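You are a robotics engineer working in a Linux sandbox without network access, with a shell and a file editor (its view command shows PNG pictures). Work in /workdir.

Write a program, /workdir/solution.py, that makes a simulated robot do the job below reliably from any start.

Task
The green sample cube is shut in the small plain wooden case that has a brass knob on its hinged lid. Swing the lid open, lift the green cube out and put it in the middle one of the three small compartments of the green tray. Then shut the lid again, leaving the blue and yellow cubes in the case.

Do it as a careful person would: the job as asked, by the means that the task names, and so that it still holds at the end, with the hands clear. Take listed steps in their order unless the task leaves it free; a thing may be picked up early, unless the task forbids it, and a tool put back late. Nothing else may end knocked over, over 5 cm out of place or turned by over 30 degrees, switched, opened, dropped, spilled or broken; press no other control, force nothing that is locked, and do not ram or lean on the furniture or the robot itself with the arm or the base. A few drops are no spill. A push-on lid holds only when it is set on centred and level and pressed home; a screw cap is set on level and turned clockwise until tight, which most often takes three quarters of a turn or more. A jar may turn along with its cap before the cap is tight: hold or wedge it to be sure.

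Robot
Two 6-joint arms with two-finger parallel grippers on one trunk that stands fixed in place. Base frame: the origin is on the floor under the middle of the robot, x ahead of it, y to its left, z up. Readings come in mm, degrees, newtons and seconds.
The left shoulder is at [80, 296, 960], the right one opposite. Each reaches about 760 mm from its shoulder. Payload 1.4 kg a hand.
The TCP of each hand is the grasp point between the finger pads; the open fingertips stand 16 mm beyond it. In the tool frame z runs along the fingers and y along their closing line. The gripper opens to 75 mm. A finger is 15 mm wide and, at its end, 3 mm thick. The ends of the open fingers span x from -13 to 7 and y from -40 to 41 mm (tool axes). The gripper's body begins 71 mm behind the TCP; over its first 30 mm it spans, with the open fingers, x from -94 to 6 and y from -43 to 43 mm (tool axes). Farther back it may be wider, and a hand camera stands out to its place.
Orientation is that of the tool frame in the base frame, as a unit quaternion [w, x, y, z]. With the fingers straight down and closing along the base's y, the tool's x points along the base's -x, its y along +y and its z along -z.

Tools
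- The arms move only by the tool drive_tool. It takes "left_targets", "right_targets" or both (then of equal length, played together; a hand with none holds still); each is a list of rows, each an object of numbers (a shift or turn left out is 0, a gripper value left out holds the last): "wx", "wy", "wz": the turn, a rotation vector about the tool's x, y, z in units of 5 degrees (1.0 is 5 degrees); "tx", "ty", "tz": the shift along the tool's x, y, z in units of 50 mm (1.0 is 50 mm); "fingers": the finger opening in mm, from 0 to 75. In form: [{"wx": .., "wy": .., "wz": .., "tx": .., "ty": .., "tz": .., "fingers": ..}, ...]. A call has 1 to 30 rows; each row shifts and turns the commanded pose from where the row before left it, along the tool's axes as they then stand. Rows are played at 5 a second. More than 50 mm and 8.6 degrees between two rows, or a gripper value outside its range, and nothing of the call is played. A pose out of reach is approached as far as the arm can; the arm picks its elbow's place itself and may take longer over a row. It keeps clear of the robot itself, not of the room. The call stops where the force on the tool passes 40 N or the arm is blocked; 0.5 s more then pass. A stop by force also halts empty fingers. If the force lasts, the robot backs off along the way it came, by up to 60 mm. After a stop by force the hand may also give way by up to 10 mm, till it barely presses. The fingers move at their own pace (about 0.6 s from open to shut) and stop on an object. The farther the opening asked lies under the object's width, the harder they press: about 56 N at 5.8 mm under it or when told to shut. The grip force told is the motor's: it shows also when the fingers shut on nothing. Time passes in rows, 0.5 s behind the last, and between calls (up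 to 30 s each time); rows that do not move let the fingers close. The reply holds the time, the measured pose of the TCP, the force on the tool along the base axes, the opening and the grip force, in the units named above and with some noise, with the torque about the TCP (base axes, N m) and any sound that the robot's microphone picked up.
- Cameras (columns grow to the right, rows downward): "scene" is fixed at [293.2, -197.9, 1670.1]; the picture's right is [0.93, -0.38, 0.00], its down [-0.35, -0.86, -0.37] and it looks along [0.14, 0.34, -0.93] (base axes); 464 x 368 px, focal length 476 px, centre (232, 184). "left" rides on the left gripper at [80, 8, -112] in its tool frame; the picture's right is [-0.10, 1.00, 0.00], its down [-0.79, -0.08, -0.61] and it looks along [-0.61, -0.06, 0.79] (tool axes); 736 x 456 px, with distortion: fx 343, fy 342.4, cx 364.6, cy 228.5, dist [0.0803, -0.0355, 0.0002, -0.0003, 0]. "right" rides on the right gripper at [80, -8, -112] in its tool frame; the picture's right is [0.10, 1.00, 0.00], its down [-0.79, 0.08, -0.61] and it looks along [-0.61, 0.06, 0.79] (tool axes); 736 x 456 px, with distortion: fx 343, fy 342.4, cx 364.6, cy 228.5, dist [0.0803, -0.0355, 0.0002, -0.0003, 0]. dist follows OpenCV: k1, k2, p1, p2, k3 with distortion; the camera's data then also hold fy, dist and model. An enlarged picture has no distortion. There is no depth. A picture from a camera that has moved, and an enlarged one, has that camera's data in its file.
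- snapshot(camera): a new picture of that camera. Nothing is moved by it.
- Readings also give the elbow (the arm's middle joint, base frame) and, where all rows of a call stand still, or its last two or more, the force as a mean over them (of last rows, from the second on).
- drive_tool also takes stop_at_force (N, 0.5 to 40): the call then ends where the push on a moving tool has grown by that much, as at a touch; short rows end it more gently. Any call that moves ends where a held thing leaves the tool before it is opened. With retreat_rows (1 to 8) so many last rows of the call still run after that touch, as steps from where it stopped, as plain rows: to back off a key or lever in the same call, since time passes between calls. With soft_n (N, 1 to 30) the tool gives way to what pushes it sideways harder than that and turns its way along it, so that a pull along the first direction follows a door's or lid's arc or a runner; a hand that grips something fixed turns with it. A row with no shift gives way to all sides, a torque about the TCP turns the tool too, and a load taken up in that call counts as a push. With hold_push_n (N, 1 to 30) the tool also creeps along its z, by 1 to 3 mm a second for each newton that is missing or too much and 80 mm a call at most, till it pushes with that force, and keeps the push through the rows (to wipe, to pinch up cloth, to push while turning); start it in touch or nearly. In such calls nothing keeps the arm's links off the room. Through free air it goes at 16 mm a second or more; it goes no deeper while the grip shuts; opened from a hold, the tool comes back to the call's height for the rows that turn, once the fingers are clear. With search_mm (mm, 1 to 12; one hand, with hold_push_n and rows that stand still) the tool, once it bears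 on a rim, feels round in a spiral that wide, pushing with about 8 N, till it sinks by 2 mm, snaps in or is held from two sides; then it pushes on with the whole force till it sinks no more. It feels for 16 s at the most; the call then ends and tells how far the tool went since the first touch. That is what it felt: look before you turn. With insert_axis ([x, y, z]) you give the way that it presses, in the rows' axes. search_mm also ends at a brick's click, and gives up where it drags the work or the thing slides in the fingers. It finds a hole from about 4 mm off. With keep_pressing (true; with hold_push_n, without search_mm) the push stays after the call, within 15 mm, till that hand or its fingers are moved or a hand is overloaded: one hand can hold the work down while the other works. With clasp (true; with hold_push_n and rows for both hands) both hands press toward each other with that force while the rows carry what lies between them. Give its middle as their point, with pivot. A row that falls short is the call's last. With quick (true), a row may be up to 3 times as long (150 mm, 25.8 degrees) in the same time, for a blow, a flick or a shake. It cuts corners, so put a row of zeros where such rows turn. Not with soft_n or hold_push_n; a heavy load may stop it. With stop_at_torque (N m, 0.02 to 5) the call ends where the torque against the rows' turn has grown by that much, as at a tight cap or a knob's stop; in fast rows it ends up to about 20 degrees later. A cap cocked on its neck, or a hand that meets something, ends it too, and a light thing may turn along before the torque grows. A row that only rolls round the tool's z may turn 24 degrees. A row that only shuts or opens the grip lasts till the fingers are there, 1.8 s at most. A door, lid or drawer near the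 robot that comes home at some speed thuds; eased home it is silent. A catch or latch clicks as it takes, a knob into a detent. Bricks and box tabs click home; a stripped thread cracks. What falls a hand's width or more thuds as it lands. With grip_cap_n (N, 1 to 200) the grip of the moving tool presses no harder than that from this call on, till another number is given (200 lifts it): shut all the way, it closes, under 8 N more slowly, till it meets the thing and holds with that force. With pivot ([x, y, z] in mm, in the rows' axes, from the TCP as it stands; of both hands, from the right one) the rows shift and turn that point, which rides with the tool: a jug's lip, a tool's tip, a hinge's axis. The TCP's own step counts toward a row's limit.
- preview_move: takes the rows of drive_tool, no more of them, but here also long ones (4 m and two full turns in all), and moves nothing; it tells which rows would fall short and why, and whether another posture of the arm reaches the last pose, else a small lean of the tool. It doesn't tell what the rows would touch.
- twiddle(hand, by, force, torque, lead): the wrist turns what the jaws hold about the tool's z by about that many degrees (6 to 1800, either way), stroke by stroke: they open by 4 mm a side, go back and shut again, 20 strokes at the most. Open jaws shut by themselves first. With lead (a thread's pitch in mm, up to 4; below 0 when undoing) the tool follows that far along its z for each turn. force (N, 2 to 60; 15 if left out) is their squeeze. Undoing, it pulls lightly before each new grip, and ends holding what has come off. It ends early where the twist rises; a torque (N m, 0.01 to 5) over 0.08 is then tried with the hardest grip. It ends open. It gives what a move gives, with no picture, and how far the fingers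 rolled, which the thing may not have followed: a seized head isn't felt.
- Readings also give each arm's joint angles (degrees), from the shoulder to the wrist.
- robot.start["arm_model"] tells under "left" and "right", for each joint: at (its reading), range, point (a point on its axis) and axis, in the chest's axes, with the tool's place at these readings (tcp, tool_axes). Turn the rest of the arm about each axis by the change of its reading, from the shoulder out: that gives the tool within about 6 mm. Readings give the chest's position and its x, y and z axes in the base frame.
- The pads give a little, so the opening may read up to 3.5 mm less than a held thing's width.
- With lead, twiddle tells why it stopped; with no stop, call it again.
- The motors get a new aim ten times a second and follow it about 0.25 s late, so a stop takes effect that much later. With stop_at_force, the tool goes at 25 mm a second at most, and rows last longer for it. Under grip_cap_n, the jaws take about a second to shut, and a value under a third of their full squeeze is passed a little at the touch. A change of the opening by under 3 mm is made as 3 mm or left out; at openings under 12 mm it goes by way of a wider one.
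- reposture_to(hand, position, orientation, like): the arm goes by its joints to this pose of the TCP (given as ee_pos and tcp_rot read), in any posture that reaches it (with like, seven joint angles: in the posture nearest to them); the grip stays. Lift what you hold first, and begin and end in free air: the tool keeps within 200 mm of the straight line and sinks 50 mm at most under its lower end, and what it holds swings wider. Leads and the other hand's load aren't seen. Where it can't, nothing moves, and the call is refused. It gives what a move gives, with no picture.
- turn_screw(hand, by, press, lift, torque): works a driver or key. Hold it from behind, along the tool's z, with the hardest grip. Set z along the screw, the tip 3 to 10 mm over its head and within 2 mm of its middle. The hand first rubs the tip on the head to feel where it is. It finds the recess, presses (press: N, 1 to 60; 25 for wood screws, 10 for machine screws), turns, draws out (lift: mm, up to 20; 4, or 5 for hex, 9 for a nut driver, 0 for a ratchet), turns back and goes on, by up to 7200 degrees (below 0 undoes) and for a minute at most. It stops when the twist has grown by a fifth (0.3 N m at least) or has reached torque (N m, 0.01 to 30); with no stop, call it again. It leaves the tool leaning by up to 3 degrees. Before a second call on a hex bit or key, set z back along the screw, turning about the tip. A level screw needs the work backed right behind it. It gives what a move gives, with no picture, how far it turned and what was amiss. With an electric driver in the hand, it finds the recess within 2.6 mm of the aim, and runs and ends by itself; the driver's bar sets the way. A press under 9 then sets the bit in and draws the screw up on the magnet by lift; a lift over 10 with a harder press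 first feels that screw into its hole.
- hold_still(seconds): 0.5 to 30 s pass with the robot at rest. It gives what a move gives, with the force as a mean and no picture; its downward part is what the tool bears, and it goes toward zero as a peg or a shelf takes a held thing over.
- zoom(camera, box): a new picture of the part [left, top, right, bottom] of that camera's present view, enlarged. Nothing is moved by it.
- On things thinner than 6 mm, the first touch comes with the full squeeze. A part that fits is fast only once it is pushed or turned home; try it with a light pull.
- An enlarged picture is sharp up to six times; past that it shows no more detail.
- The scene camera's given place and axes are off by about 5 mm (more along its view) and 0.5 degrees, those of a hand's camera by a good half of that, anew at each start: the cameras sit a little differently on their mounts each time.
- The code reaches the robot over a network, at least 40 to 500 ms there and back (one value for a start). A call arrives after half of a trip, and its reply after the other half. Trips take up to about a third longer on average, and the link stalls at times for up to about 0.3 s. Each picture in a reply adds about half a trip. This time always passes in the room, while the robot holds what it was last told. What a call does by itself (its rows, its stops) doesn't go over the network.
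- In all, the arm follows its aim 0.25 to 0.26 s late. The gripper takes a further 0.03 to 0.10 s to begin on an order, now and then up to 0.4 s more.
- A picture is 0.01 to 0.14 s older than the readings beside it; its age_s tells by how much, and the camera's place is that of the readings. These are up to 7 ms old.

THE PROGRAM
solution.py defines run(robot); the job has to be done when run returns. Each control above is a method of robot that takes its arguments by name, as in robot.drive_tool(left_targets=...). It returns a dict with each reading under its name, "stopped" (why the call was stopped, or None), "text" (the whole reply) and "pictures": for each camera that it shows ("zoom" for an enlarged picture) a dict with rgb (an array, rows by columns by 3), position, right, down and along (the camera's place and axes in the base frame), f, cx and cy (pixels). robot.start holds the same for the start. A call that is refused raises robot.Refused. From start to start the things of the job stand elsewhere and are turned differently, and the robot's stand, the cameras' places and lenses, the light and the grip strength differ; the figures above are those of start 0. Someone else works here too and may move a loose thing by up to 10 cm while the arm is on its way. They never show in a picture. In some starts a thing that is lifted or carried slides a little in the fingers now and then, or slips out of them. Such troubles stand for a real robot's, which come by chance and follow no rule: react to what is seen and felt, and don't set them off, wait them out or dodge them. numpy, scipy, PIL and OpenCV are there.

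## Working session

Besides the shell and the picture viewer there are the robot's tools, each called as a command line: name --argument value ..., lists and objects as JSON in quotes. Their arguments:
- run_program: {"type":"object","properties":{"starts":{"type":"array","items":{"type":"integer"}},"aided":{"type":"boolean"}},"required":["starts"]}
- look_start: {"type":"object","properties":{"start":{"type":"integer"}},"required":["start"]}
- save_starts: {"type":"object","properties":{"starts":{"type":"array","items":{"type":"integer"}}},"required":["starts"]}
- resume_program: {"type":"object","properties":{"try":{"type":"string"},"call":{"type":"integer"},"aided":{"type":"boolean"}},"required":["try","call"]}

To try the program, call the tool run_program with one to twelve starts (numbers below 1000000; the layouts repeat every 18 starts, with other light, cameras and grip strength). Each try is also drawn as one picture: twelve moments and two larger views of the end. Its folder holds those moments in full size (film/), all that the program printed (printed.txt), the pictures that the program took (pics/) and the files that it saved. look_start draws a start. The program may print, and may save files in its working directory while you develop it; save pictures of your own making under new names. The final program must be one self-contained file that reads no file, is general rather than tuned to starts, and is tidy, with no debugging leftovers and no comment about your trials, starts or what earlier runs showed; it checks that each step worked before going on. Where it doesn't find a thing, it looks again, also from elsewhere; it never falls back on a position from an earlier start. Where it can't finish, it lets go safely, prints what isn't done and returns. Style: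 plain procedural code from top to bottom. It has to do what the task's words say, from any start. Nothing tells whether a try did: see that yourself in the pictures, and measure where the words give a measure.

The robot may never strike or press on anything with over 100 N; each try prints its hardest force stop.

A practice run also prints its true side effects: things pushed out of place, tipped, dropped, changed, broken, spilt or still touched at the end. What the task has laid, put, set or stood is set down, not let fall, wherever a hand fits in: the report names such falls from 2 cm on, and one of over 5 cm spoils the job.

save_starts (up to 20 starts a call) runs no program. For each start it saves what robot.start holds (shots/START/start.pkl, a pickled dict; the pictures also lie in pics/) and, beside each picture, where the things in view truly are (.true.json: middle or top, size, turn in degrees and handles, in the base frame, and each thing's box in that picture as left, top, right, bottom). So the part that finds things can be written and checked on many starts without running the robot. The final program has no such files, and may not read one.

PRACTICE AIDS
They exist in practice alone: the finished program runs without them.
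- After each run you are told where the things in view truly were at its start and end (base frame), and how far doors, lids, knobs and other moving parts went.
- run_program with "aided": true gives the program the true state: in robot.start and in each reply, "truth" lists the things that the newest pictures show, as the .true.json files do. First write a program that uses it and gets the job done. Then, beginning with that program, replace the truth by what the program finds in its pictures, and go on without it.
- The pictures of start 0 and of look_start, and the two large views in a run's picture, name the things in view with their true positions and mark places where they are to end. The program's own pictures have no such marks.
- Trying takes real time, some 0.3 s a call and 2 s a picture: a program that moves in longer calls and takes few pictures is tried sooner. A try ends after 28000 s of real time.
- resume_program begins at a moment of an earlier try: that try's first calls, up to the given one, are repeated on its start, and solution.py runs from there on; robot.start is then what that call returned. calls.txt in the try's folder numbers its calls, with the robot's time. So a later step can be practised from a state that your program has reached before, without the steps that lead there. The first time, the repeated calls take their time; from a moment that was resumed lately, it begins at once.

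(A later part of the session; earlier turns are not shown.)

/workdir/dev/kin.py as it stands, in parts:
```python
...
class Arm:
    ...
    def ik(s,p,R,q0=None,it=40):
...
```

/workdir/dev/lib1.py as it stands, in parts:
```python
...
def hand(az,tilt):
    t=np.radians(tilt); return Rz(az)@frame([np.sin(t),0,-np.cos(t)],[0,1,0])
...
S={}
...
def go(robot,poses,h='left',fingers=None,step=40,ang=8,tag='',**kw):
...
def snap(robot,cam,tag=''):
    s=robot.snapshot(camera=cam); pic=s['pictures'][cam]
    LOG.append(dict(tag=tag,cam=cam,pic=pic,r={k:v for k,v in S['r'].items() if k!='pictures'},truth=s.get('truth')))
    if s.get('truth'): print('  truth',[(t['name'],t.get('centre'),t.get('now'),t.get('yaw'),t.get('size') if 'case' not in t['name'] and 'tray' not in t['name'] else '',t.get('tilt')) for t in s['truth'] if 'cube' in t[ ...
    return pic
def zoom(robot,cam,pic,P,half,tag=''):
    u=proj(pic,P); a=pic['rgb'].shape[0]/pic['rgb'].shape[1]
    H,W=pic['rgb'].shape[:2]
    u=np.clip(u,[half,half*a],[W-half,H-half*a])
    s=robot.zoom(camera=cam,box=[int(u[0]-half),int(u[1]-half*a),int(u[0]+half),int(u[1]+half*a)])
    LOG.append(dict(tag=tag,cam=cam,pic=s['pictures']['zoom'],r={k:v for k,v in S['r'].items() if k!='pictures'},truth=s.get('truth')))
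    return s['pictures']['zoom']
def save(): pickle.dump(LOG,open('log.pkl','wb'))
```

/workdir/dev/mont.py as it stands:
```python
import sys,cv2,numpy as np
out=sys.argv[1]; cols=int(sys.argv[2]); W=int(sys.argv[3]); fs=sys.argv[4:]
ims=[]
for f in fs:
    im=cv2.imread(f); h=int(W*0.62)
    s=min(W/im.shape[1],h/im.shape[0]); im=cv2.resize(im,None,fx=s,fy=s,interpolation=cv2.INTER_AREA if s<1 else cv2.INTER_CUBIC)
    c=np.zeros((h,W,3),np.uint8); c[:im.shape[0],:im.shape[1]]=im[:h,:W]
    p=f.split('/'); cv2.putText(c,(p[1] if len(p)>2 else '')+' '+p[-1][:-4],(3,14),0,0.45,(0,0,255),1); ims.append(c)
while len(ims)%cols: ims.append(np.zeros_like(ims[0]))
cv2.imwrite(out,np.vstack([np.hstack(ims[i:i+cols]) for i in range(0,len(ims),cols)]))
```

run_program --starts '[0]' --aided true

```text
start 0: the program ran to its end; ended at 36 s after 32 calls; force stops 0; side effects: cube case lid is still touched; picture: runs/005_start0/film.png
truly, at the start (base frame, mm): cube case lid middle [540.0, 171.0, 802.0], turned to -0.0 degrees (shut 0.0, open 105.0); tray's small middle compartment top [437.0, -150.0, 754.0], turned -90.0 degrees; cube case middle [540.0, 170.0, 774.0], turned -180.0 degrees; compartment tray middle [510.0, -150.0, 767.0], turned -90.0 degrees
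truly, at the end (base frame, mm): cube case lid middle [544.0, 91.0, 857.0], turned to 101.1 degrees (shut 0.0, open 105.0); cube middle [543.0, 165.0, 770.0], turned -89.0 degrees; tray's small middle compartment top [437.0, -150.0, 754.0], turned -90.0 degrees; cube middle [495.0, 142.0, 770.0], turned -89.0 degrees; cube middle [591.0, 144.0, 770.0], turned -89.0 degrees; cube case middle [543.0, 165.0, 774.0], turned -179.0 degrees; cube middle [494.0, 186.0, 770.0], turned -89.0 degrees; cube middle [590.0, 188.0, 770.0], turned -89.0 degrees; read key middle [708.0, 162.0, 776.0], slid to -0.0 (shut 0.0, open 2.0); colour reader middle [730.0, 180.0, 765.0], turned -90.0 degrees; compartment tray middle [510.0, -150.0, 767.0], turned -90.0 degrees; cube middle [692.0, -238.0, 765.0], turned -77.0 degrees; sorting board middle [660.0, 410.0, 758.0], turned -90.0 degrees; turntable key middle [904.0, 220.0, 772.0], slid to -0.0 (shut 0.0, open 2.0)
truly, parts that move: cube case lid turns from 0 (shut) to 105 (open) degrees: -0 at the start, -0 to 101.1 on the way, 101.1 at the end; read key slides from 0 (shut) to 2 (open) mm: -0 at the start, -0 to -0 on the way, -0 at the end; turntable key slides from 0 (shut) to 2 (open) mm: -0 at the start, -0 to -0 on the way, -0 at the end
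', [589.0, 144.0, 770.0], None, -90.0, [30.0, 30.0, 30.0], 0), ('cube', [493.0, 189.0, 770.0], None, -90.0, [30.0, 30.0, 30.0], 0), ('cube', [589.0, 189.0, 770.0], None, -90.0, [30.0, 30.0, 30.0], 0), ('cube', [692.0, -238.0, 765.0], None, -77.0, [30.0, 30.0, 30.0], 0)]
 t 27.3 err [ 1.6 -1.1  6.9] [-0. -1. -0.] F [-6.3, 7.0, 4.2] open 17.2 11.8 q [43.7, 47.4, 0.0, 86.1, 5.4, 147.2, -65.2] None []
  truth [('cube case lid', [544.0, 95.0, 858.0], 97.2, None, '', None), ('cube', [543.0, 165.0, 770.0], None, -89.0, [30.0, 30.0, 30.0], 0), ('cube', [495.0, 142.0, 770.0], None, -89.0, [30.0, 30.0, 30.0], 0), ('cube', [591.0, 144.0, 770.0], None, -89.0, [30.0, 30.0, 30.0], 0), ('cube case', [543.0, 165.0, 774.0], None, -179.0, '', 0), ('cube', [494.0, 187.0, 770.0], None, -89.0, [30.0, 30.0, 30.0], 0), ('cube', [590.0, 188.0, 770.0], None, -89.0, [30.0, 30.0, 30.0], 0), ('cube', [692.0, -238.0, 765.0], None, -77.0, [30.0, 30.0, 30.0], 0)]
grip 45 45.2 0.2 [0.4, -1.0, 0.4] None
 t 31.6 err [ 62.   22.4 -25.5] [ 0.6 -0.9  0.8] F [2.5, -3.7, -0.7] open 45.2 0.1 q [43.9, 47.1, 0.0, 86.5, 5.6, 146.8, -65.2] None []
  truth [('cube case lid', [544.0, 91.0, 857.0], 100.9, None, '', None), ('cube', [543.0, 165.0, 770.0], None, -89.0, [30.0, 30.0, 30.0], 0), ('cube', [495.0, 142.0, 770.0], None, -89.0, [30.0, 30.0, 30.0], 0), ('cube', [591.0, 144.0, 770.0], None, -89.0, [30.0, 30.0, 30.0], 0), ('cube case', [543.0, 165.0, 774.0], None, -179.0, '', 0), ('cube', [494.0, 186.0, 770.0], None, -89.0, [30.0, 30.0, 30.0], 0), ('cube', [590.0, 188.0, 770.0], None, -89.0, [30.0, 30.0, 30.0], 0), ('cube', [692.0, -238.0, 765.0], None, -77.0, [30.0, 30.0, 30.0], 0)]
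 t 33.8 err [ 104.  -103.4  -73.1] [ 73.8 -20.3 -54.8] F [1.8, -0.8, -0.7] open 75.0 0.0 q [43.9, 47.1, 0.0, 86.7, 5.7, 146.6, -65.2] None []
 t 34.9 err [   4.  -113.5   -3. ] [ 67.7 -27.  -61.4] F [1.9, -0.8, -1.8] open 75.0 0.0 q [43.9, 47.1, 0.0, 86.8, 5.7, 146.6, -65.2] None []
  truth [('cube case lid', [544.0, 91.0, 857.0], 101.0, None, '', None), ('cube', [543.0, 165.0, 770.0], None, -89.0, [30.0, 30.0, 30.0], 0), ('cube', [495.0, 142.0, 770.0], None, -89.0, [30.0, 30.0, 30.0], 0), ('cube', [591.0, 144.0, 770.0], None, -89.0, [30.0, 30.0, 30.0], 0), ('cube case', [543.0, 165.0, 774.0], None, -179.0, '', 0), ('cube', [494.0, 186.0, 770.0], None, -89.0, [30.0, 30.0, 30.0], 0), ('cube', [590.0, 188.0, 770.0], None, -89.0, [30.0, 30.0, 30.0], 0), ('cube', [692.0, -238.0, 765.0], None, -77.0, [30.0, 30.0, 30.0], 0)]
```

```bash
cd /workdir; cut -c1-330 runs/005_start0/printed.txt | grep -v truth; grep -o "lid'[^)]*)" runs/005_start0/printed.txt; python3 dev/mont.py dev/m.png 3 520 $(ls runs/005_start0/pics/*.png | grep -v 000_ | head -12)
```

```text
 t 2.2 err [ 0.6 -1.4  5.5] [ 0.3 -0.4 -0.1] F [-0.3, -0.9, 3.3] open 44.9 0.2 q [3.0, 15.3, 0.0, 119.0, 3.8, 71.5, -20.1] None []
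 t 4.2 err [-3.4  2.4 -4.3] [-0.2  0.6 -0.4] F [-5.0, 1.3, 1.8] open 44.9 0.0 q [4.6, 26.4, 0.0, 114.9, -2.8, 71.9, -18.7] None []
 t 5.3 err [-1.4  0.3 -2.5] [-0.1  0.3  0.3] F [-3.3, 1.1, 1.0] open 44.9 0.0 q [5.0, 26.4, 0.0, 114.7, -3.1, 72.7, -17.9] None []
 t 6.4 err [ 3.2 -0.2  1.8] [-0.1 -0.4  0.3] F [1.0, 0.1, -0.4] open 44.9 0.0 q [5.1, 26.4, 0.0, 113.9, -3.0, 72.8, -17.9] None []
 t 7.5 err [ 2.1 -0.1  1.4] [-0.  -0.2  0. ] F [2.3, -0.1, 0.0] open 44.9 0.2 q [5.1, 26.4, 0.0, 113.9, -2.7, 72.7, -18.1] None []
 t 9.0 err [-4.8 -0.2 -0.4] [ 0.1  0.3 -0.2] F [-6.9, 1.2, 1.3] open 44.9 0.0 q [6.1, 30.6, 0.0, 112.1, -4.6, 73.1, -17.7] None []
 t 10.1 err [ 3.3 -0.5  2.4] [-0.2 -0.5 -0. ] F [-3.2, 0.4, 1.2] open 44.9 0.0 q [6.0, 31.3, 0.0, 110.7, -5.0, 73.1, -17.4] None []
 t 11.1 err [ 2.  -0.7  1.8] [-0.1 -0.1 -0.1] F [-0.6, 0.5, 1.7] open 44.9 0.0 q [6.1, 31.2, 0.0, 110.7, -4.6, 73.2, -17.5] None []
grip 0 17.2 11.8 [-1.6, 0.6, 2.7] None
 t 17.5 err [ 0.6  5.  -8.5] [0.5 0.3 1. ] F [-0.9, 2.1, -0.2] open 17.2 11.5 q [16.5, 27.4, 0.0, 109.2, 0.5, 96.7, -25.5] None []
 t 20.8 err [-4.3 -2.1  3.2] [-0.4  0.5 -0.8] F [1.3, 0.5, 0.0] open 17.2 11.7 q [28.3, 27.7, 0.0, 103.2, 6.7, 116.1, -35.5] None []
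 t 24.0 err [-1.2  1.2  4.4] [ 0.5 -0.3  0.5] F [-7.7, 7.9, 2.2] open 17.2 11.9 q [38.9, 38.7, 0.0, 92.6, 8.5, 137.7, -50.9] None []
 t 27.3 err [ 1.6 -1.1  6.9] [-0. -1. -0.] F [-6.3, 7.0, 4.2] open 17.2 11.8 q [43.7, 47.4, 0.0, 86.1, 5.4, 147.2, -65.2] None []
grip 45 45.2 0.2 [0.4, -1.0, 0.4] None
 t 31.6 err [ 62.   22.4 -25.5] [ 0.6 -0.9  0.8] F [2.5, -3.7, -0.7] open 45.2 0.1 q [43.9, 47.1, 0.0, 86.5, 5.6, 146.8, -65.2] None []
 t 33.8 err [ 104.  -103.4  -73.1] [ 73.8 -20.3 -54.8] F [1.8, -0.8, -0.7] open 75.0 0.0 q [43.9, 47.1, 0.0, 86.7, 5.7, 146.6, -65.2] None []
 t 34.9 err [   4.  -113.5   -3. ] [ 67.7 -27.  -61.4] F [1.9, -0.8, -1.8] open 75.0 0.0 q [43.9, 47.1, 0.0, 86.8, 5.7, 146.6, -65.2] None []
lid', [540.0, 171.0, 802.0], -0.0, None, '', None)
lid', [540.0, 171.0, 802.0], -0.0, None, '', None)
lid', [540.0, 172.0, 802.0], -0.0, None, '', None)
lid', [540.0, 167.0, 820.0], 18.0, None, '', None)
lid', [536.0, 145.0, 846.0], 49.2, None, '', None)
lid', [541.0, 118.0, 858.0], 76.4, None, '', None)
lid', [544.0, 95.0, 858.0], 97.2, None, '', None)
lid', [544.0, 91.0, 857.0], 100.9, None, '', None)
lid', [544.0, 91.0, 857.0], 101.0, None, '', None)
```

View /workdir/dev/m.png

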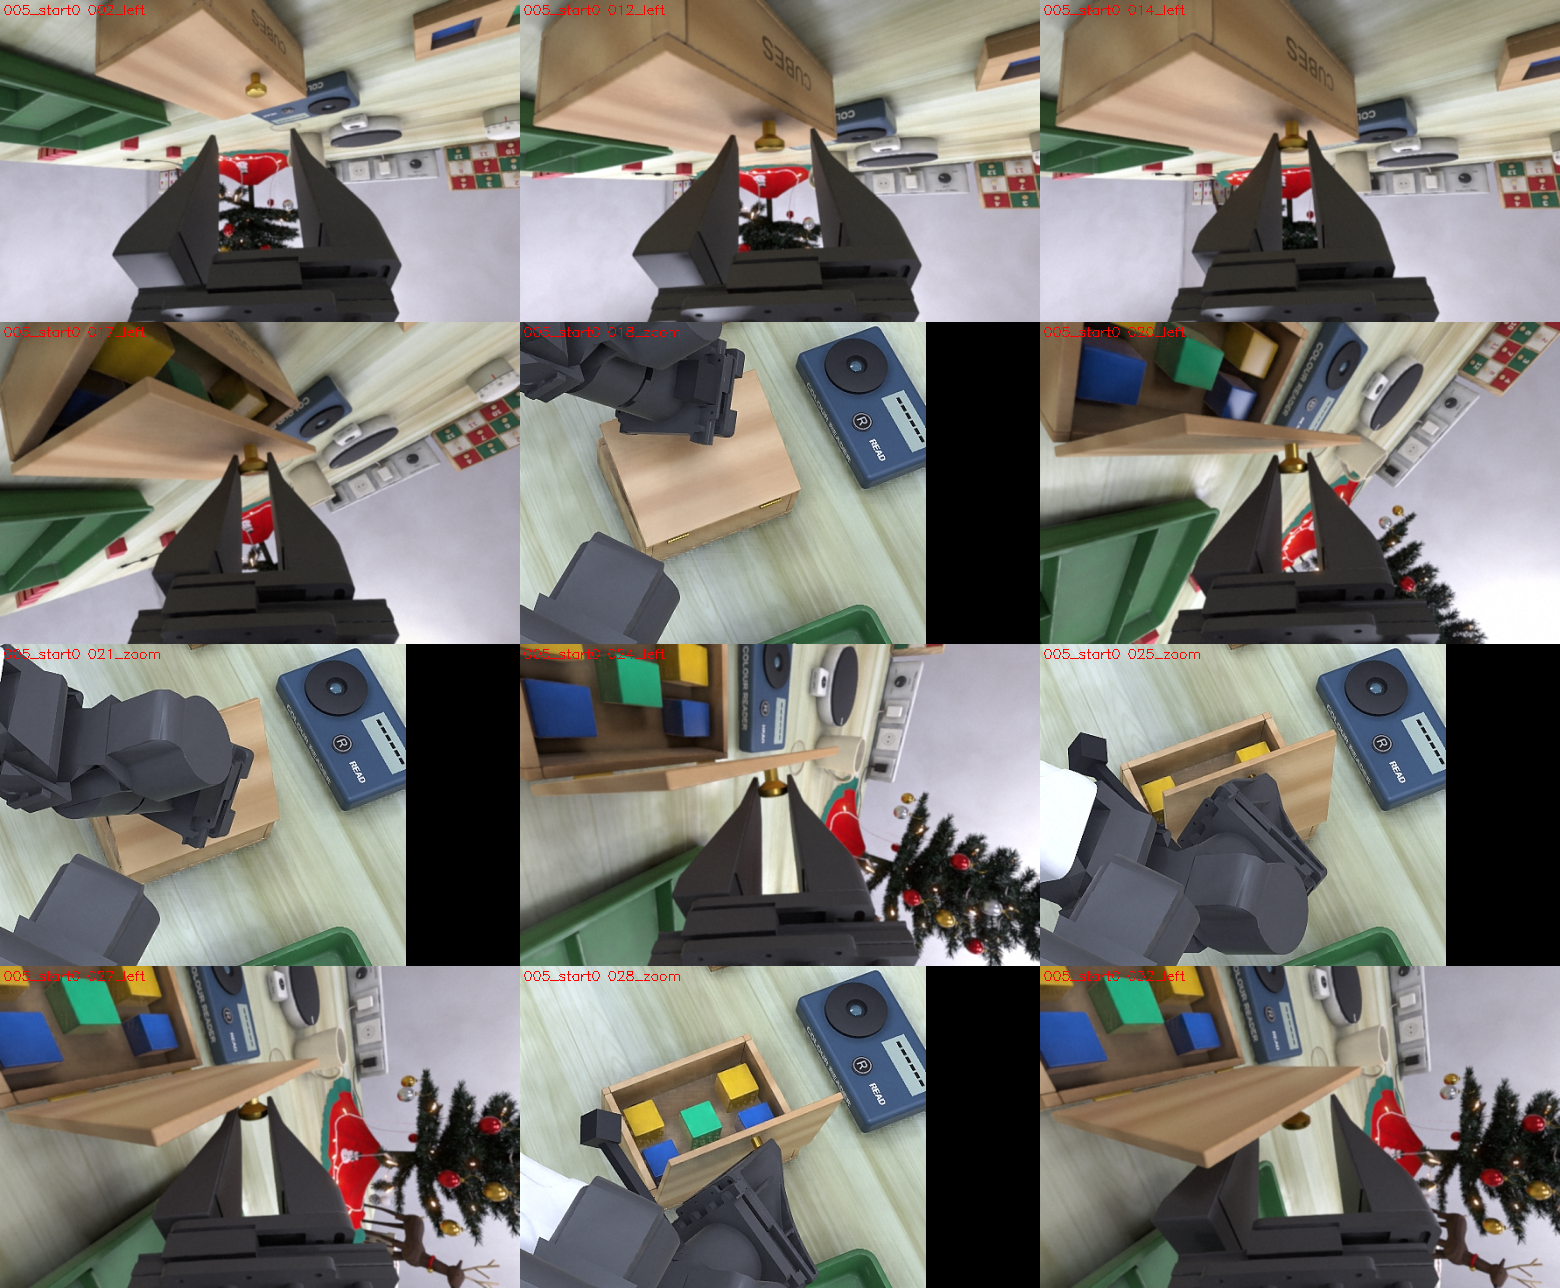

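View /workdir/runs/005_start0/film.png

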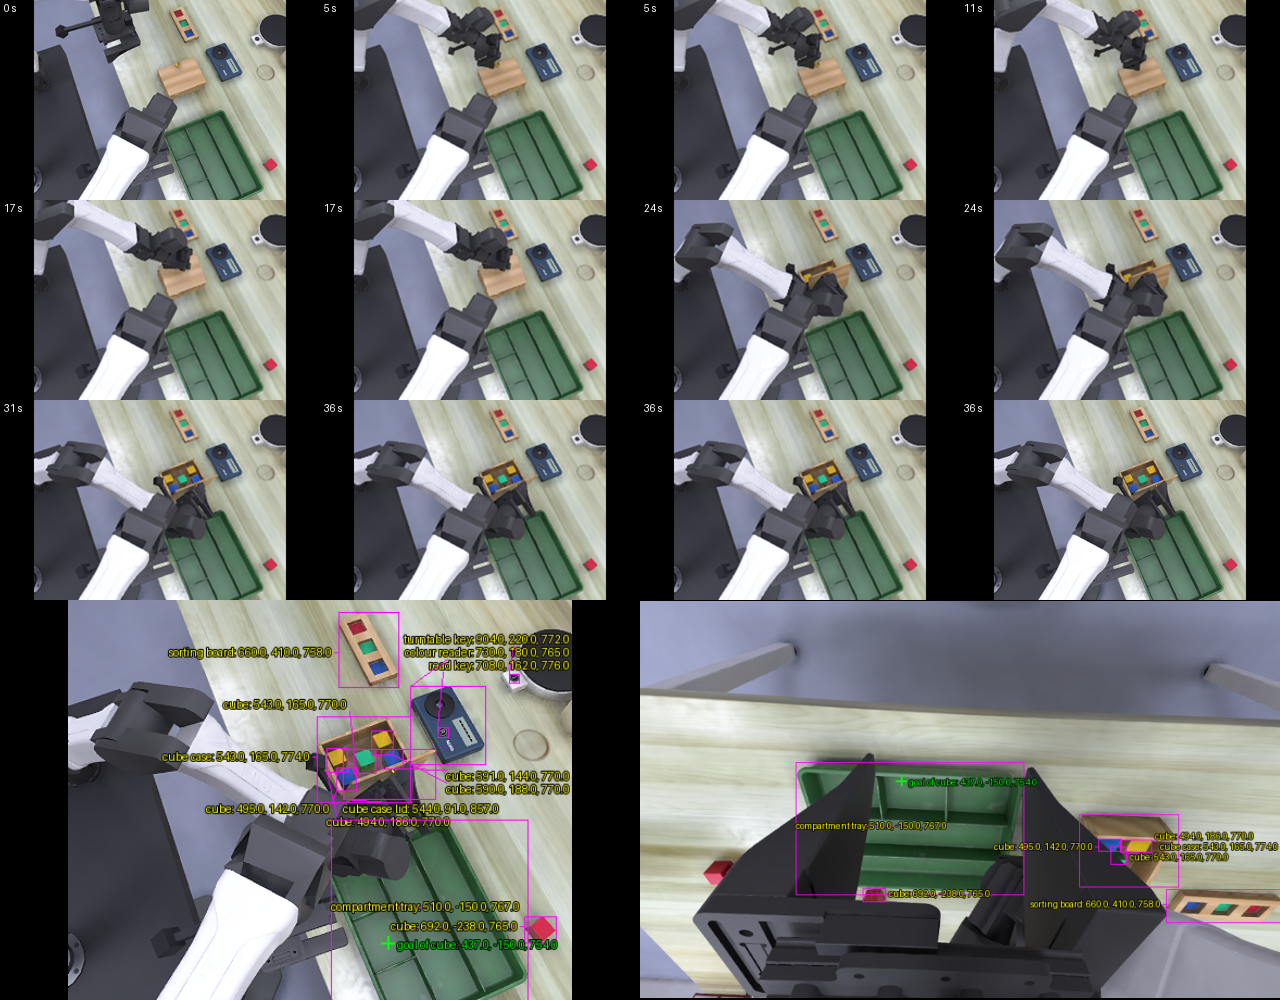

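```bash
cd /workdir/dev; cat > reach2.py <<'E'
from kin import *
for h,pts in [('left',[(437,-200),(487,-150),(387,-200),(590,170),(490,120)]),('right',[(437,-200),(487,-150),(387,-200)])]:
  L=Arm(h)
  for cx,cy in pts:
    out=''
    for az in [-90,-75,-60,-45,-30,-15,0,15]:
        best=None
        for tilt in range(0,70,2):
            q,e=L.ik(np.array([cx,cy,775.]),hand(az,tilt))
            m=np.minimum(q-L.rng[:,0],L.rng[:,1]-q)
            if e<1 and m.min()>5 and q[2]>ELB if (ELB:=45) else 0: best=(tilt,q.round());break
        out+=f'\n    az {az}: {best}'
    print(h,cx,cy,out)
E
python3 reach2.py; cd ..; cp dev/lib1.py solution.py; cat >> solution.py <<'E'
def run(robot):
    r=S['r']=robot.start
    T={t['name']:t for t in r['truth']}
    c=np.array(T['cube case lid']['centre']); g=np.array(T["tray's small middle compartment"]['top'])
    sc=r['pictures']['scene']
    go(robot,[(np.array([250,-480,1010.]),hand(0,0))],h='right')
    go(robot,[(np.array([250,400,1010.]),hand(0,0))])
    sc=snap(robot,'scene'); zoom(robot,'scene',sc,c,70);zoom(robot,'scene',sc,g+[70,0,0],130)
    def look(P,az,tilt,dist,up=15):
        R=hand(az,tilt); a=np.radians(37.6-up); d=R@np.array([-np.sin(a),0,np.cos(a)])
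        return P-dist*d-R@np.array([80,8,-112.]),R
    for az,tilt,dist in [(0,0,330),(0,20,330),(-30,20,300),(-30,35,300),(30,20,300),(-60,25,300),(-30,45,260),(0,0,330)]:
        go(robot,[look(c,az,tilt,dist)]); robot.hold_still(seconds=0.5); S['r']=robot.hold_still(seconds=0.5); pic=snap(robot,'left','case')
    for az,tilt,dist in [(-50,25,330),(-45,40,250),(-20,30,300)]:
        go(robot,[look(g,az,tilt,dist,10)]); S['r']=robot.hold_still(seconds=0.5); pic=snap(robot,'left','tray')
    zoom(robot,'left',pic,g,130)
    save()
E
```

```text
left 437 -200 
    az -90: (46, array([ 47.,  71.,  48.,  24.,  61., -33.]))
    az -75: (40, array([ 50.,  70.,  47.,  26.,  74., -20.]))
    az -60: (38, array([52., 70., 47., 25., 85., -6.]))
    az -45: (38, array([54., 70., 47., 25., 95.,  7.]))
    az -30: (40, array([ 56.,  71.,  46.,  26., 106.,  20.]))
    az -15: (46, array([ 59.,  71.,  47.,  25., 120.,  33.]))
    az 0: (60, array([ 63.,  75.,  46.,  21., 140.,  44.]))
    az 15: None
left 487 -150 
    az -90: (48, array([ 40.,  71.,  48.,  26.,  55., -39.]))
    az -75: (40, array([ 43.,  70.,  47.,  28.,  70., -26.]))
    az -60: (38, array([ 45.,  69.,  50.,  25.,  81., -12.]))
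    az -45: (36, array([47., 70., 46., 28., 91.,  1.]))
    az -30: (38, array([ 48.,  69.,  48.,  26., 101.,  15.]))
    az -15: (42, array([ 51.,  70.,  49.,  25., 113.,  28.]))
    az 0: (50, array([ 54.,  72.,  47.,  26., 128.,  41.]))
    az 15: None
left 387 -200 
    az -90: (36, array([ 53.,  68.,  50.,  32.,  69., -31.]))
    az -75: (32, array([ 55.,  68.,  48.,  33.,  80., -17.]))
    az -60: (32, array([57., 67., 51., 30., 88., -3.]))
    az -45: (32, array([58., 68., 50., 32., 97., 11.]))
    az -30: (34, array([ 59.,  68.,  49.,  33., 106.,  25.]))
    az -15: (38, array([ 62.,  70.,  47.,  36., 117.,  40.]))
    az 0: (52, array([ 66.,  71.,  48.,  33., 136.,  54.]))
    az 15: None
left 590 170 
    az -90: None
    az -75: (28, array([ 10.,  67.,  47.,  53.,  65., -62.]))
    az -60: (22, array([ 12.,  67.,  47.,  51.,  74., -46.]))
    az -45: (20, array([ 13.,  67.,  47.,  48.,  80., -30.]))
    az -30: (20, array([ 13.,  65.,  51.,  45.,  84., -16.]))
    az -15: (18, array([14., 68., 45., 49., 90., -1.]))
    az 0: (20, array([14., 65., 51., 44., 95., 13.]))
    az 15: (20, array([ 15.,  67.,  48.,  48., 100.,  28.]))
left 490 120 
    az -90: (0, array([ 28.,  59.,  64.,  57.,  90., -62.]))
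    az -75: (0, array([ 27.,  62.,  58.,  60.,  90., -48.]))
    az -60: (0, array([ 26.,  64.,  54.,  62.,  90., -34.]))
    az -45: (0, array([ 25.,  66.,  50.,  64.,  90., -20.]))
    az -30: (0, array([23., 67., 48., 65., 90., -7.]))
    az -15: (0, array([22., 67., 48., 65., 90.,  7.]))
    az 0: (0, array([21., 66., 50., 64., 90., 21.]))
    az 15: (0, array([20., 64., 54., 62., 90., 35.]))
right 437 -200 
    az -90: (0, array([  8.,  38., 104.,  39.,  90.,  98.]))
    az -75: (0, array([  8.,  40., 100.,  40.,  90.,  83.]))
    az -60: (0, array([ 9., 42., 96., 42., 90., 69.]))
    az -45: (0, array([10., 43., 93., 44., 90., 55.]))
    az -30: (0, array([11., 45., 90., 45., 90., 41.]))
    az -15: (0, array([12., 46., 88., 46., 90., 27.]))
    az 0: (0, array([13., 47., 86., 47., 90., 13.]))
    az 15: (0, array([15., 47., 86., 47., 90., -0.]))
right 487 -150 
    az -90: (0, array([ 14.,  48.,  84.,  48.,  90., 104.]))
    az -75: (0, array([14., 51., 79., 50., 90., 89.]))
    az -60: (0, array([14., 53., 74., 52., 90., 74.]))
    az -45: (0, array([15., 56., 69., 55., 90., 60.]))
    az -30: (0, array([15., 58., 65., 57., 90., 45.]))
    az -15: (0, array([16., 60., 61., 59., 90., 31.]))
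    az 0: (0, array([18., 62., 58., 60., 90., 18.]))
    az 15: (0, array([19., 62., 57., 61., 90.,  4.]))
right 387 -200 
    az -90: (0, array([ 10.,  29., 118.,  32.,  90., 100.]))
    az -75: (0, array([ 10.,  31., 115.,  34.,  90.,  85.]))
    az -60: (0, array([ 10.,  33., 112.,  35.,  90.,  70.]))
    az -45: (0, array([ 11.,  35., 109.,  37.,  90.,  56.]))
    az -30: (0, array([ 12.,  36., 106.,  38.,  90.,  42.]))
    az -15: (0, array([ 13.,  37., 104.,  39.,  90.,  28.]))
    az 0: (0, array([ 15.,  38., 103.,  39.,  90.,  15.]))
    az 15: (0, array([ 17.,  38., 102.,  39.,  90.,   2.]))
```

run_program --starts '[1,2,3,4]' --aided true

```text
start 1: the program ran to its end; ended at 60 s after 47 calls; force stops 0; side effects: none; picture: runs/006_start1/film.png
truly, at the start (base frame, mm): cube case lid middle [490.0, 121.0, 802.0], turned to -0.0 degrees (shut 0.0, open 105.0); tray's small middle compartment top [387.0, -200.0, 754.0], turned -90.0 degrees; cube case middle [490.0, 120.0, 774.0], turned 180.0 degrees; compartment tray middle [460.0, -200.0, 767.0], turned -90.0 degrees; read key middle [658.0, 112.0, 776.0], slid to -0.0 (shut 0.0, open 2.0)
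truly, at the end (base frame, mm): cube case lid middle [490.0, 121.0, 802.0], turned to -0.0 degrees (shut 0.0, open 105.0); tray's small middle compartment top [387.0, -200.0, 754.0], turned -90.0 degrees; compartment tray middle [460.0, -200.0, 767.0], turned -90.0 degrees; cube case middle [490.0, 120.0, 774.0], turned 180.0 degrees; cube middle [574.0, -469.0, 765.0], turned -90.0 degrees; cube middle [642.0, -288.0, 765.0], turned -77.0 degrees; cube middle [573.0, -508.0, 765.0], turned -88.0 degrees; cube middle [576.0, -431.0, 765.0], turned -96.0 degrees; cube middle [576.0, -547.0, 765.0], turned -87.0 degrees
truly, parts that move: cube case lid turns from 0 (shut) to 105 (open) degrees: -0 at the start, -0 to -0 on the way, -0 at the end; read key slides from 0 (shut) to 2 (open) mm: -0 at the start, -0 to -0 on the way, -0 at the end
31.0, 765.0], None, -96.0, [30.0, 30.0, 30.0], 0), ('cube', [576.0, -547.0, 765.0], None, -87.0, [30.0, 30.0, 30.0], 0)]
 t 45.2 err [-4.2  6.  -7.3] [-2.1 -5.7 -2.6] F [-6.9, 4.8, -4.3] open 75.0 0.0 q [23.5, 41.1, 0.0, 46.2, 86.7, 90.3, 20.9] None []
  truth [('cube case lid', [490.0, 121.0, 802.0], -0.0, None, '', None), ('cube case', [490.0, 120.0, 774.0], None, 180.0, '', 0), ('cube', [574.0, -469.0, 765.0], None, -90.0, [30.0, 30.0, 30.0], 0), ('cube', [573.0, -508.0, 765.0], None, -88.0, [30.0, 30.0, 30.0], 0), ('cube', [576.0, -431.0, 765.0], None, -96.0, [30.0, 30.0, 30.0], 0), ('cube', [576.0, -547.0, 765.0], None, -87.0, [30.0, 30.0, 30.0], 0)]
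 t 50.9 err [-2.4 -1.3  8.2] [-0.3  0.7  0.2] F [0.6, -1.9, 2.6] open 75.0 0.1 q [60.7, 29.9, 0.0, 86.9, 38.6, 93.9, 10.2] None []
  truth [('cube case lid', [490.0, 121.0, 802.0], -0.0, None, '', None), ('cube case', [490.0, 120.0, 774.0], None, 180.0, '', 0), ('cube', [574.0, -469.0, 765.0], None, -90.0, [30.0, 30.0, 30.0], 0), ('cube', [573.0, -508.0, 765.0], None, -88.0, [30.0, 30.0, 30.0], 0), ('cube', [576.0, -431.0, 765.0], None, -96.0, [30.0, 30.0, 30.0], 0), ('cube', [576.0, -547.0, 765.0], None, -87.0, [30.0, 30.0, 30.0], 0), ('cube', [642.0, -288.0, 765.0], None, -77.0, [30.0, 30.0, 30.0], 0)]
 t 54.1 err [-0.8  1.4 -0.6] [ 0.3 -0.1 -0.3] F [-0.7, 4.2, 2.5] open 75.0 0.1 q [62.5, 37.0, 0.0, 101.2, 3.3, 101.0, 13.2] None []
  truth [('cube case lid', [490.0, 121.0, 802.0], -0.0, None, '', None), ('cube case', [490.0, 120.0, 774.0], None, 180.0, '', 0), ('cube', [642.0, -288.0, 765.0], None, -77.0, [30.0, 30.0, 30.0], 0), ('cube', [576.0, -431.0, 765.0], None, -96.0, [30.0, 30.0, 30.0], 0), ('cube', [574.0, -469.0, 765.0], None, -90.0, [30.0, 30.0, 30.0], 0), ('cube', [573.0, -508.0, 765.0], None, -88.0, [30.0, 30.0, 30.0], 0), ('cube', [576.0, -547.0, 765.0], None, -87.0, [30.0, 30.0, 30.0], 0)]
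 t 57.6 err [-0.1  2.6 -5.6] [0.1 0.3 0.1] F [-2.5, 9.5, -1.1] open 75.0 0.1 q [70.0, 44.3, 0.0, 73.4, 42.2, 112.2, 46.0] None []
  truth [('cube case lid', [490.0, 121.0, 802.0], -0.0, None, '', None), ('cube case', [490.0, 120.0, 774.0], None, 180.0, '', 0), ('cube', [574.0, -469.0, 765.0], None, -90.0, [30.0, 30.0, 30.0], 0), ('cube', [642.0, -288.0, 765.0], None, -77.0, [30.0, 30.0, 30.0], 0), ('cube', [573.0, -508.0, 765.0], None, -88.0, [30.0, 30.0, 30.0], 0), ('cube', [576.0, -431.0, 765.0], None, -96.0, [30.0, 30.0, 30.0], 0), ('cube', [576.0, -547.0, 765.0], None, -87.0, [30.0, 30.0, 30.0], 0)]

start 2: the program ran to its end; ended at 50 s after 47 calls; force stops 0; side effects: none; picture: runs/006_start2/film.png
truly, at the start (base frame, mm): cube case lid middle [590.0, 171.0, 802.0], turned to -0.0 degrees (shut 0.0, open 105.0); tray's small middle compartment top [487.0, -150.0, 754.0], turned -90.0 degrees; cube case middle [590.0, 170.0, 774.0], turned 180.0 degrees; compartment tray middle [560.0, -150.0, 767.0], turned -90.0 degrees
truly, at the end (base frame, mm): cube case lid middle [590.0, 171.0, 802.0], turned to -0.0 degrees (shut 0.0, open 105.0); tray's small middle compartment top [487.0, -150.0, 754.0], turned -90.0 degrees; compartment tray middle [560.0, -150.0, 767.0], turned -90.0 degrees; cube case middle [590.0, 170.0, 774.0], turned 180.0 degrees; cube middle [742.0, -238.0, 765.0], turned -77.0 degrees; cube middle [676.0, -381.0, 765.0], turned -96.0 degrees
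truly, parts that move: cube case lid turns from 0 (shut) to 105 (open) degrees: -0 at the start, -0 to -0 on the way, -0 at the end; read key slides from 0 (shut) to 2 (open) mm: -0 at the start, -0 to -0 on the way, -0 at the end
 -2.3] [-0.   0.6  0.1] F [6.4, -1.2, 0.2] open 75.1 0.1 q [6.9, 16.8, 0.0, 103.9, 27.1, 77.0, -19.1] None []
  truth [('cube case lid', [590.0, 171.0, 802.0], -0.0, None, '', None), ('cube case', [590.0, 170.0, 774.0], None, 180.0, '', 0)]
 t 24.0 err [-3.8  1.1  5.8] [-0.5 -1.  -0.5] F [-12.9, 6.2, -4.5] open 75.1 0.1 q [23.0, 45.9, 0.0, 46.5, 74.1, 105.7, 50.9] None []
  truth [('cube case lid', [590.0, 171.0, 802.0], -0.0, None, '', None), ('cube case', [590.0, 170.0, 774.0], None, 180.0, '', 0)]
 t 29.6 err [-0.3 -1.6 -0.3] [0.4 0.1 0.1] F [-8.8, -0.7, -3.6] open 75.1 0.0 q [2.7, 39.5, 0.0, 61.1, 65.5, 69.5, -54.7] None []
  truth [('cube case lid', [590.0, 171.0, 802.0], -0.0, None, '', None), ('cube case', [590.0, 170.0, 774.0], None, 180.0, '', 0)]
 t 33.9 err [-0.7  2.  -5.1] [-0.2  0.9 -0.3] F [6.4, 0.5, -1.3] open 75.1 0.0 q [5.9, 17.8, 0.0, 117.7, 3.0, 72.9, -17.6] None []
  truth [('cube case lid', [590.0, 171.0, 802.0], -0.0, None, '', None), ('cube case', [590.0, 170.0, 774.0], None, 180.0, '', 0)]
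 t 38.4 err [-10.7  12.6 -26. ] [ -4.  -14.5  -7.8] F [-9.7, 2.3, -2.8] open 75.1 0.1 q [13.7, 56.6, 0.0, 22.2, 86.3, 88.5, 6.0] None []
  truth [('cube case lid', [590.0, 171.0, 802.0], -0.0, None, '', None), ('cube case', [590.0, 170.0, 774.0], None, 180.0, '', 0)]
 t 43.0 err [-9.7  1.3  0.3] [0.6 2.3 0.6] F [-2.1, 3.0, 0.2] open 75.1 0.0 q [46.6, 34.6, 0.0, 81.1, 41.3, 87.7, -2.0] None []
  truth [('cube case lid', [590.0, 171.0, 802.0], -0.0, None, '', None), ('cube case', [590.0, 170.0, 774.0], None, 180.0, '', 0), ('cube', [742.0, -238.0, 765.0], None, -77.0, [30.0, 30.0, 30.0], 0)]
 t 45.9 err [ 4.3 -0.8  2.8] [-0.  -0.2 -0.6] F [2.2, -3.4, 0.7] open 75.1 0.1 q [47.8, 40.1, 0.0, 95.3, 4.4, 91.6, 1.6] None []
  truth [('cube case lid', [590.0, 171.0, 802.0], -0.0, None, '', None), ('cube case', [590.0, 170.0, 774.0], None, 180.0, '', 0), ('cube', [742.0, -238.0, 765.0], None, -77.0, [30.0, 30.0, 30.0], 0), ('cube', [676.0, -381.0, 765.0], None, -96.0, [30.0, 30.0, 30.0], 0), ('cube', [674.0, -419.0, 765.0], None, -90.0, [30.0, 30.0, 30.0], 0)]
 t 48.8 err [-4.8  2.2 -3.7] [-0.1  0.3 -0.4] F [-5.1, 9.0, -1.4] open 75.1 0.1 q [56.9, 42.5, 0.0, 76.7, 36.1, 107.1, 32.8] None []
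  truth [('cube case lid', [590.0, 171.0, 802.0], -0.0, None, '', None), ('cube case', [590.0, 170.0, 774.0], None, 180.0, '', 0), ('cube', [742.0, -238.0, 765.0], None, -77.0, [30.0, 30.0, 30.0], 0), ('cube', [676.0, -381.0, 765.0], None, -96.0, [30.0, 30.0, 30.0], 0)]

start 3: the program ran to its end; ended at 48 s after 47 calls; force stops 0; side effects: none; picture: runs/006_start3/film.png
truly, at the start (base frame, mm): cube case lid middle [540.0, 121.0, 802.0], turned to -0.0 degrees (shut 0.0, open 105.0); tray's small middle compartment top [437.0, -200.0, 754.0], turned -90.0 degrees; cube case middle [540.0, 120.0, 774.0], turned 180.0 degrees; compartment tray middle [510.0, -200.0, 767.0], turned -90.0 degrees
truly, at the end (base frame, mm): cube case lid middle [540.0, 121.0, 802.0], turned to -0.0 degrees (shut 0.0, open 105.0); tray's small middle compartment top [437.0, -200.0, 754.0], turned -90.0 degrees; compartment tray middle [510.0, -200.0, 767.0], turned -90.0 degrees; cube case middle [540.0, 120.0, 774.0], turned 180.0 degrees; cube middle [692.0, -288.0, 765.0], turned -77.0 degrees; cube middle [626.0, -431.0, 765.0], turned -96.0 degrees; cube middle [624.0, -469.0, 765.0], turned -90.0 degrees; cube middle [623.0, -508.0, 765.0], turned -88.0 degrees
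truly, parts that move: cube case lid turns from 0 (shut) to 105 (open) degrees: -0 at the start, -0 to -0 on the way, -0 at the end; read key slides from 0 (shut) to 2 (open) mm: -0 at the start, -0 to -0 on the way, -0 at the end
', None), ('cube case', [540.0, 120.0, 774.0], None, 180.0, '', 0), ('cube', [624.0, -469.0, 765.0], None, -90.0, [30.0, 30.0, 30.0], 0), ('cube', [623.0, -508.0, 765.0], None, -88.0, [30.0, 30.0, 30.0], 0)]
 t 32.6 err [ 1.9  0.1 -4.2] [-0.   1.  -0.2] F [2.0, 0.2, -3.5] open 75.0 0.0 q [16.0, 10.5, 0.0, 127.3, -1.0, 79.8, -10.1] None []
  truth [('cube case lid', [540.0, 121.0, 802.0], -0.0, None, '', None), ('cube case', [540.0, 120.0, 774.0], None, 180.0, '', 0), ('cube', [624.0, -469.0, 765.0], None, -90.0, [30.0, 30.0, 30.0], 0), ('cube', [623.0, -508.0, 765.0], None, -88.0, [30.0, 30.0, 30.0], 0)]
 t 36.9 err [-11.5  11.5 -17.4] [-3.  -9.5 -5.6] F [4.4, -1.5, 1.8] open 75.0 0.1 q [21.2, 49.5, 0.0, 33.3, 87.1, 90.1, 15.6] None []
  truth [('cube case lid', [540.0, 121.0, 802.0], -0.0, None, '', None), ('cube case', [540.0, 120.0, 774.0], None, 180.0, '', 0), ('cube', [624.0, -469.0, 765.0], None, -90.0, [30.0, 30.0, 30.0], 0), ('cube', [623.0, -508.0, 765.0], None, -88.0, [30.0, 30.0, 30.0], 0)]
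 t 41.5 err [-0.4 -2.8  2.4] [-0.5  0.4  0.2] F [-2.7, 3.2, -0.1] open 75.0 0.1 q [55.2, 36.5, 0.0, 78.0, 40.5, 91.8, 5.0] None []
  truth [('cube case lid', [540.0, 121.0, 802.0], -0.0, None, '', None), ('cube case', [540.0, 120.0, 774.0], None, 180.0, '', 0), ('cube', [624.0, -469.0, 765.0], None, -90.0, [30.0, 30.0, 30.0], 0), ('cube', [623.0, -508.0, 765.0], None, -88.0, [30.0, 30.0, 30.0], 0)]
 t 44.0 err [2.  2.  0.5] [ 0.5 -0.3 -0.2] F [0.5, -1.3, 2.9] open 75.0 0.0 q [56.8, 41.6, 0.0, 92.8, 6.4, 97.7, 8.6] None []
  truth [('cube case lid', [540.0, 121.0, 802.0], -0.0, None, '', None), ('cube case', [540.0, 120.0, 774.0], None, 180.0, '', 0), ('cube', [692.0, -288.0, 765.0], None, -77.0, [30.0, 30.0, 30.0], 0), ('cube', [626.0, -431.0, 765.0], None, -96.0, [30.0, 30.0, 30.0], 0), ('cube', [624.0, -469.0, 765.0], None, -90.0, [30.0, 30.0, 30.0], 0), ('cube', [623.0, -508.0, 765.0], None, -88.0, [30.0, 30.0, 30.0], 0)]
 t 46.8 err [-0.9  2.6 -3.1] [-0.1  0.5  0. ] F [-3.9, 9.6, -1.0] open 75.0 0.2 q [64.5, 48.4, 0.0, 65.7, 43.7, 110.0, 40.7] None []
  truth [('cube case lid', [540.0, 121.0, 802.0], -0.0, None, '', None), ('cube case', [540.0, 120.0, 774.0], None, 180.0, '', 0), ('cube', [692.0, -288.0, 765.0], None, -77.0, [30.0, 30.0, 30.0], 0), ('cube', [626.0, -431.0, 765.0], None, -96.0, [30.0, 30.0, 30.0], 0), ('cube', [624.0, -469.0, 765.0], None, -90.0, [30.0, 30.0, 30.0], 0), ('cube', [623.0, -508.0, 765.0], None, -88.0, [30.0, 30.0, 30.0], 0)]

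start 4: the program ran to its end; ended at 69 s after 47 calls; force stops 0; side effects: none; picture: runs/006_start4/film.png
truly, at the start (base frame, mm): cube case lid middle [540.0, 171.0, 802.0], turned to -0.0 degrees (shut 0.0, open 105.0); tray's small middle compartment top [437.0, -150.0, 754.0], turned -90.0 degrees; compartment tray middle [510.0, -150.0, 767.0], turned -90.0 degrees; cube case middle [540.0, 170.0, 774.0], turned 180.0 degrees
truly, at the end (base frame, mm): cube case lid middle [540.0, 171.0, 802.0], turned to -0.0 degrees (shut 0.0, open 105.0); tray's small middle compartment top [437.0, -150.0, 754.0], turned -90.0 degrees; compartment tray middle [510.0, -150.0, 767.0], turned -90.0 degrees; cube case middle [540.0, 170.0, 774.0], turned 180.0 degrees; cube middle [692.0, -238.0, 765.0], turned -77.0 degrees; cube middle [626.0, -381.0, 765.0], turned -96.0 degrees; cube middle [624.0, -419.0, 765.0], turned -90.0 degrees; cube middle [624.0, -458.0, 765.0], turned -88.0 degrees; cube middle [626.0, -497.0, 765.0], turned -87.0 degrees
truly, parts that move: cube case lid turns from 0 (shut) to 105 (open) degrees: -0 at the start, -0 to -0 on the way, -0 at the end; read key slides from 0 (shut) to 2 (open) mm: -0 at the start, -0 to -0 on the way, -0 at the end
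5.2 err [ 1.4  2.5 -3.2] [-0.   0.4 -0.6] F [6.4, 1.1, -0.5] open 75.0 0.1 q [6.8, 8.1, 0.0, 129.9, -0.1, 73.4, -17.2] None []
  truth [('cube case lid', [540.0, 171.0, 802.0], -0.0, None, '', None), ('cube case', [540.0, 170.0, 774.0], None, 180.0, '', 0), ('cube', [624.0, -458.0, 765.0], None, -88.0, [30.0, 30.0, 30.0], 0), ('cube', [626.0, -497.0, 765.0], None, -87.0, [30.0, 30.0, 30.0], 0)]
 t 51.0 err [  0.3   7.1 -16.6] [ -3.1 -10.   -4.5] F [-9.7, 2.9, -6.2] open 75.0 0.0 q [15.4, 47.0, 0.0, 37.7, 84.9, 89.3, 10.9] None []
  truth [('cube case lid', [540.0, 171.0, 802.0], -0.0, None, '', None), ('cube case', [540.0, 170.0, 774.0], None, 180.0, '', 0), ('cube', [624.0, -458.0, 765.0], None, -88.0, [30.0, 30.0, 30.0], 0), ('cube', [626.0, -497.0, 765.0], None, -87.0, [30.0, 30.0, 30.0], 0)]
 t 57.6 err [-15.5   2.7   1.6] [1.  3.5 0.7] F [-0.1, 1.8, 0.3] open 75.0 0.1 q [51.8, 27.2, 0.0, 92.2, 38.7, 89.1, 3.2] None []
  truth [('cube case lid', [540.0, 171.0, 802.0], -0.0, None, '', None), ('cube case', [540.0, 170.0, 774.0], None, 180.0, '', 0), ('cube', [692.0, -238.0, 765.0], None, -77.0, [30.0, 30.0, 30.0], 0), ('cube', [624.0, -458.0, 765.0], None, -88.0, [30.0, 30.0, 30.0], 0), ('cube', [626.0, -497.0, 765.0], None, -87.0, [30.0, 30.0, 30.0], 0)]
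 t 61.2 err [2.1 0.4 4.2] [ 0.1 -0.6 -0.6] F [-1.0, 3.2, 2.4] open 75.0 0.1 q [53.1, 33.7, 0.0, 106.2, 0.0, 95.3, 5.4] None []
  truth [('cube case lid', [540.0, 171.0, 802.0], -0.0, None, '', None), ('cube case', [540.0, 170.0, 774.0], None, 180.0, '', 0), ('cube', [692.0, -238.0, 765.0], None, -77.0, [30.0, 30.0, 30.0], 0), ('cube', [626.0, -381.0, 765.0], None, -96.0, [30.0, 30.0, 30.0], 0), ('cube', [624.0, -419.0, 765.0], None, -90.0, [30.0, 30.0, 30.0], 0), ('cube', [624.0, -458.0, 765.0], None, -88.0, [30.0, 30.0, 30.0], 0), ('cube', [626.0, -497.0, 765.0], None, -87.0, [30.0, 30.0, 30.0], 0)]
 t 65.2 err [-2.1  1.1 -2.3] [-0.3  0.1 -0.1] F [-3.7, 9.5, -1.0] open 75.0 0.0 q [62.1, 37.3, 0.0, 85.0, 34.3, 109.2, 38.0] None []
  truth [('cube case lid', [540.0, 171.0, 802.0], -0.0, None, '', None), ('cube case', [540.0, 170.0, 774.0], None, 180.0, '', 0), ('cube', [692.0, -238.0, 765.0], None, -77.0, [30.0, 30.0, 30.0], 0), ('cube', [626.0, -381.0, 765.0], None, -96.0, [30.0, 30.0, 30.0], 0), ('cube', [624.0, -419.0, 765.0], None, -90.0, [30.0, 30.0, 30.0], 0), ('cube', [624.0, -458.0, 765.0], None, -88.0, [30.0, 30.0, 30.0], 0), ('cube', [626.0, -497.0, 765.0], None, -87.0, [30.0, 30.0, 30.0], 0)]
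```

```bash
cd /workdir; ls runs/006_start1/pics/*.png | wc -l; python3 dev/mont.py dev/m.png 3 520 $(ls runs/006_start1/pics/*.png | grep -v 000_ )
```

```text
18
```

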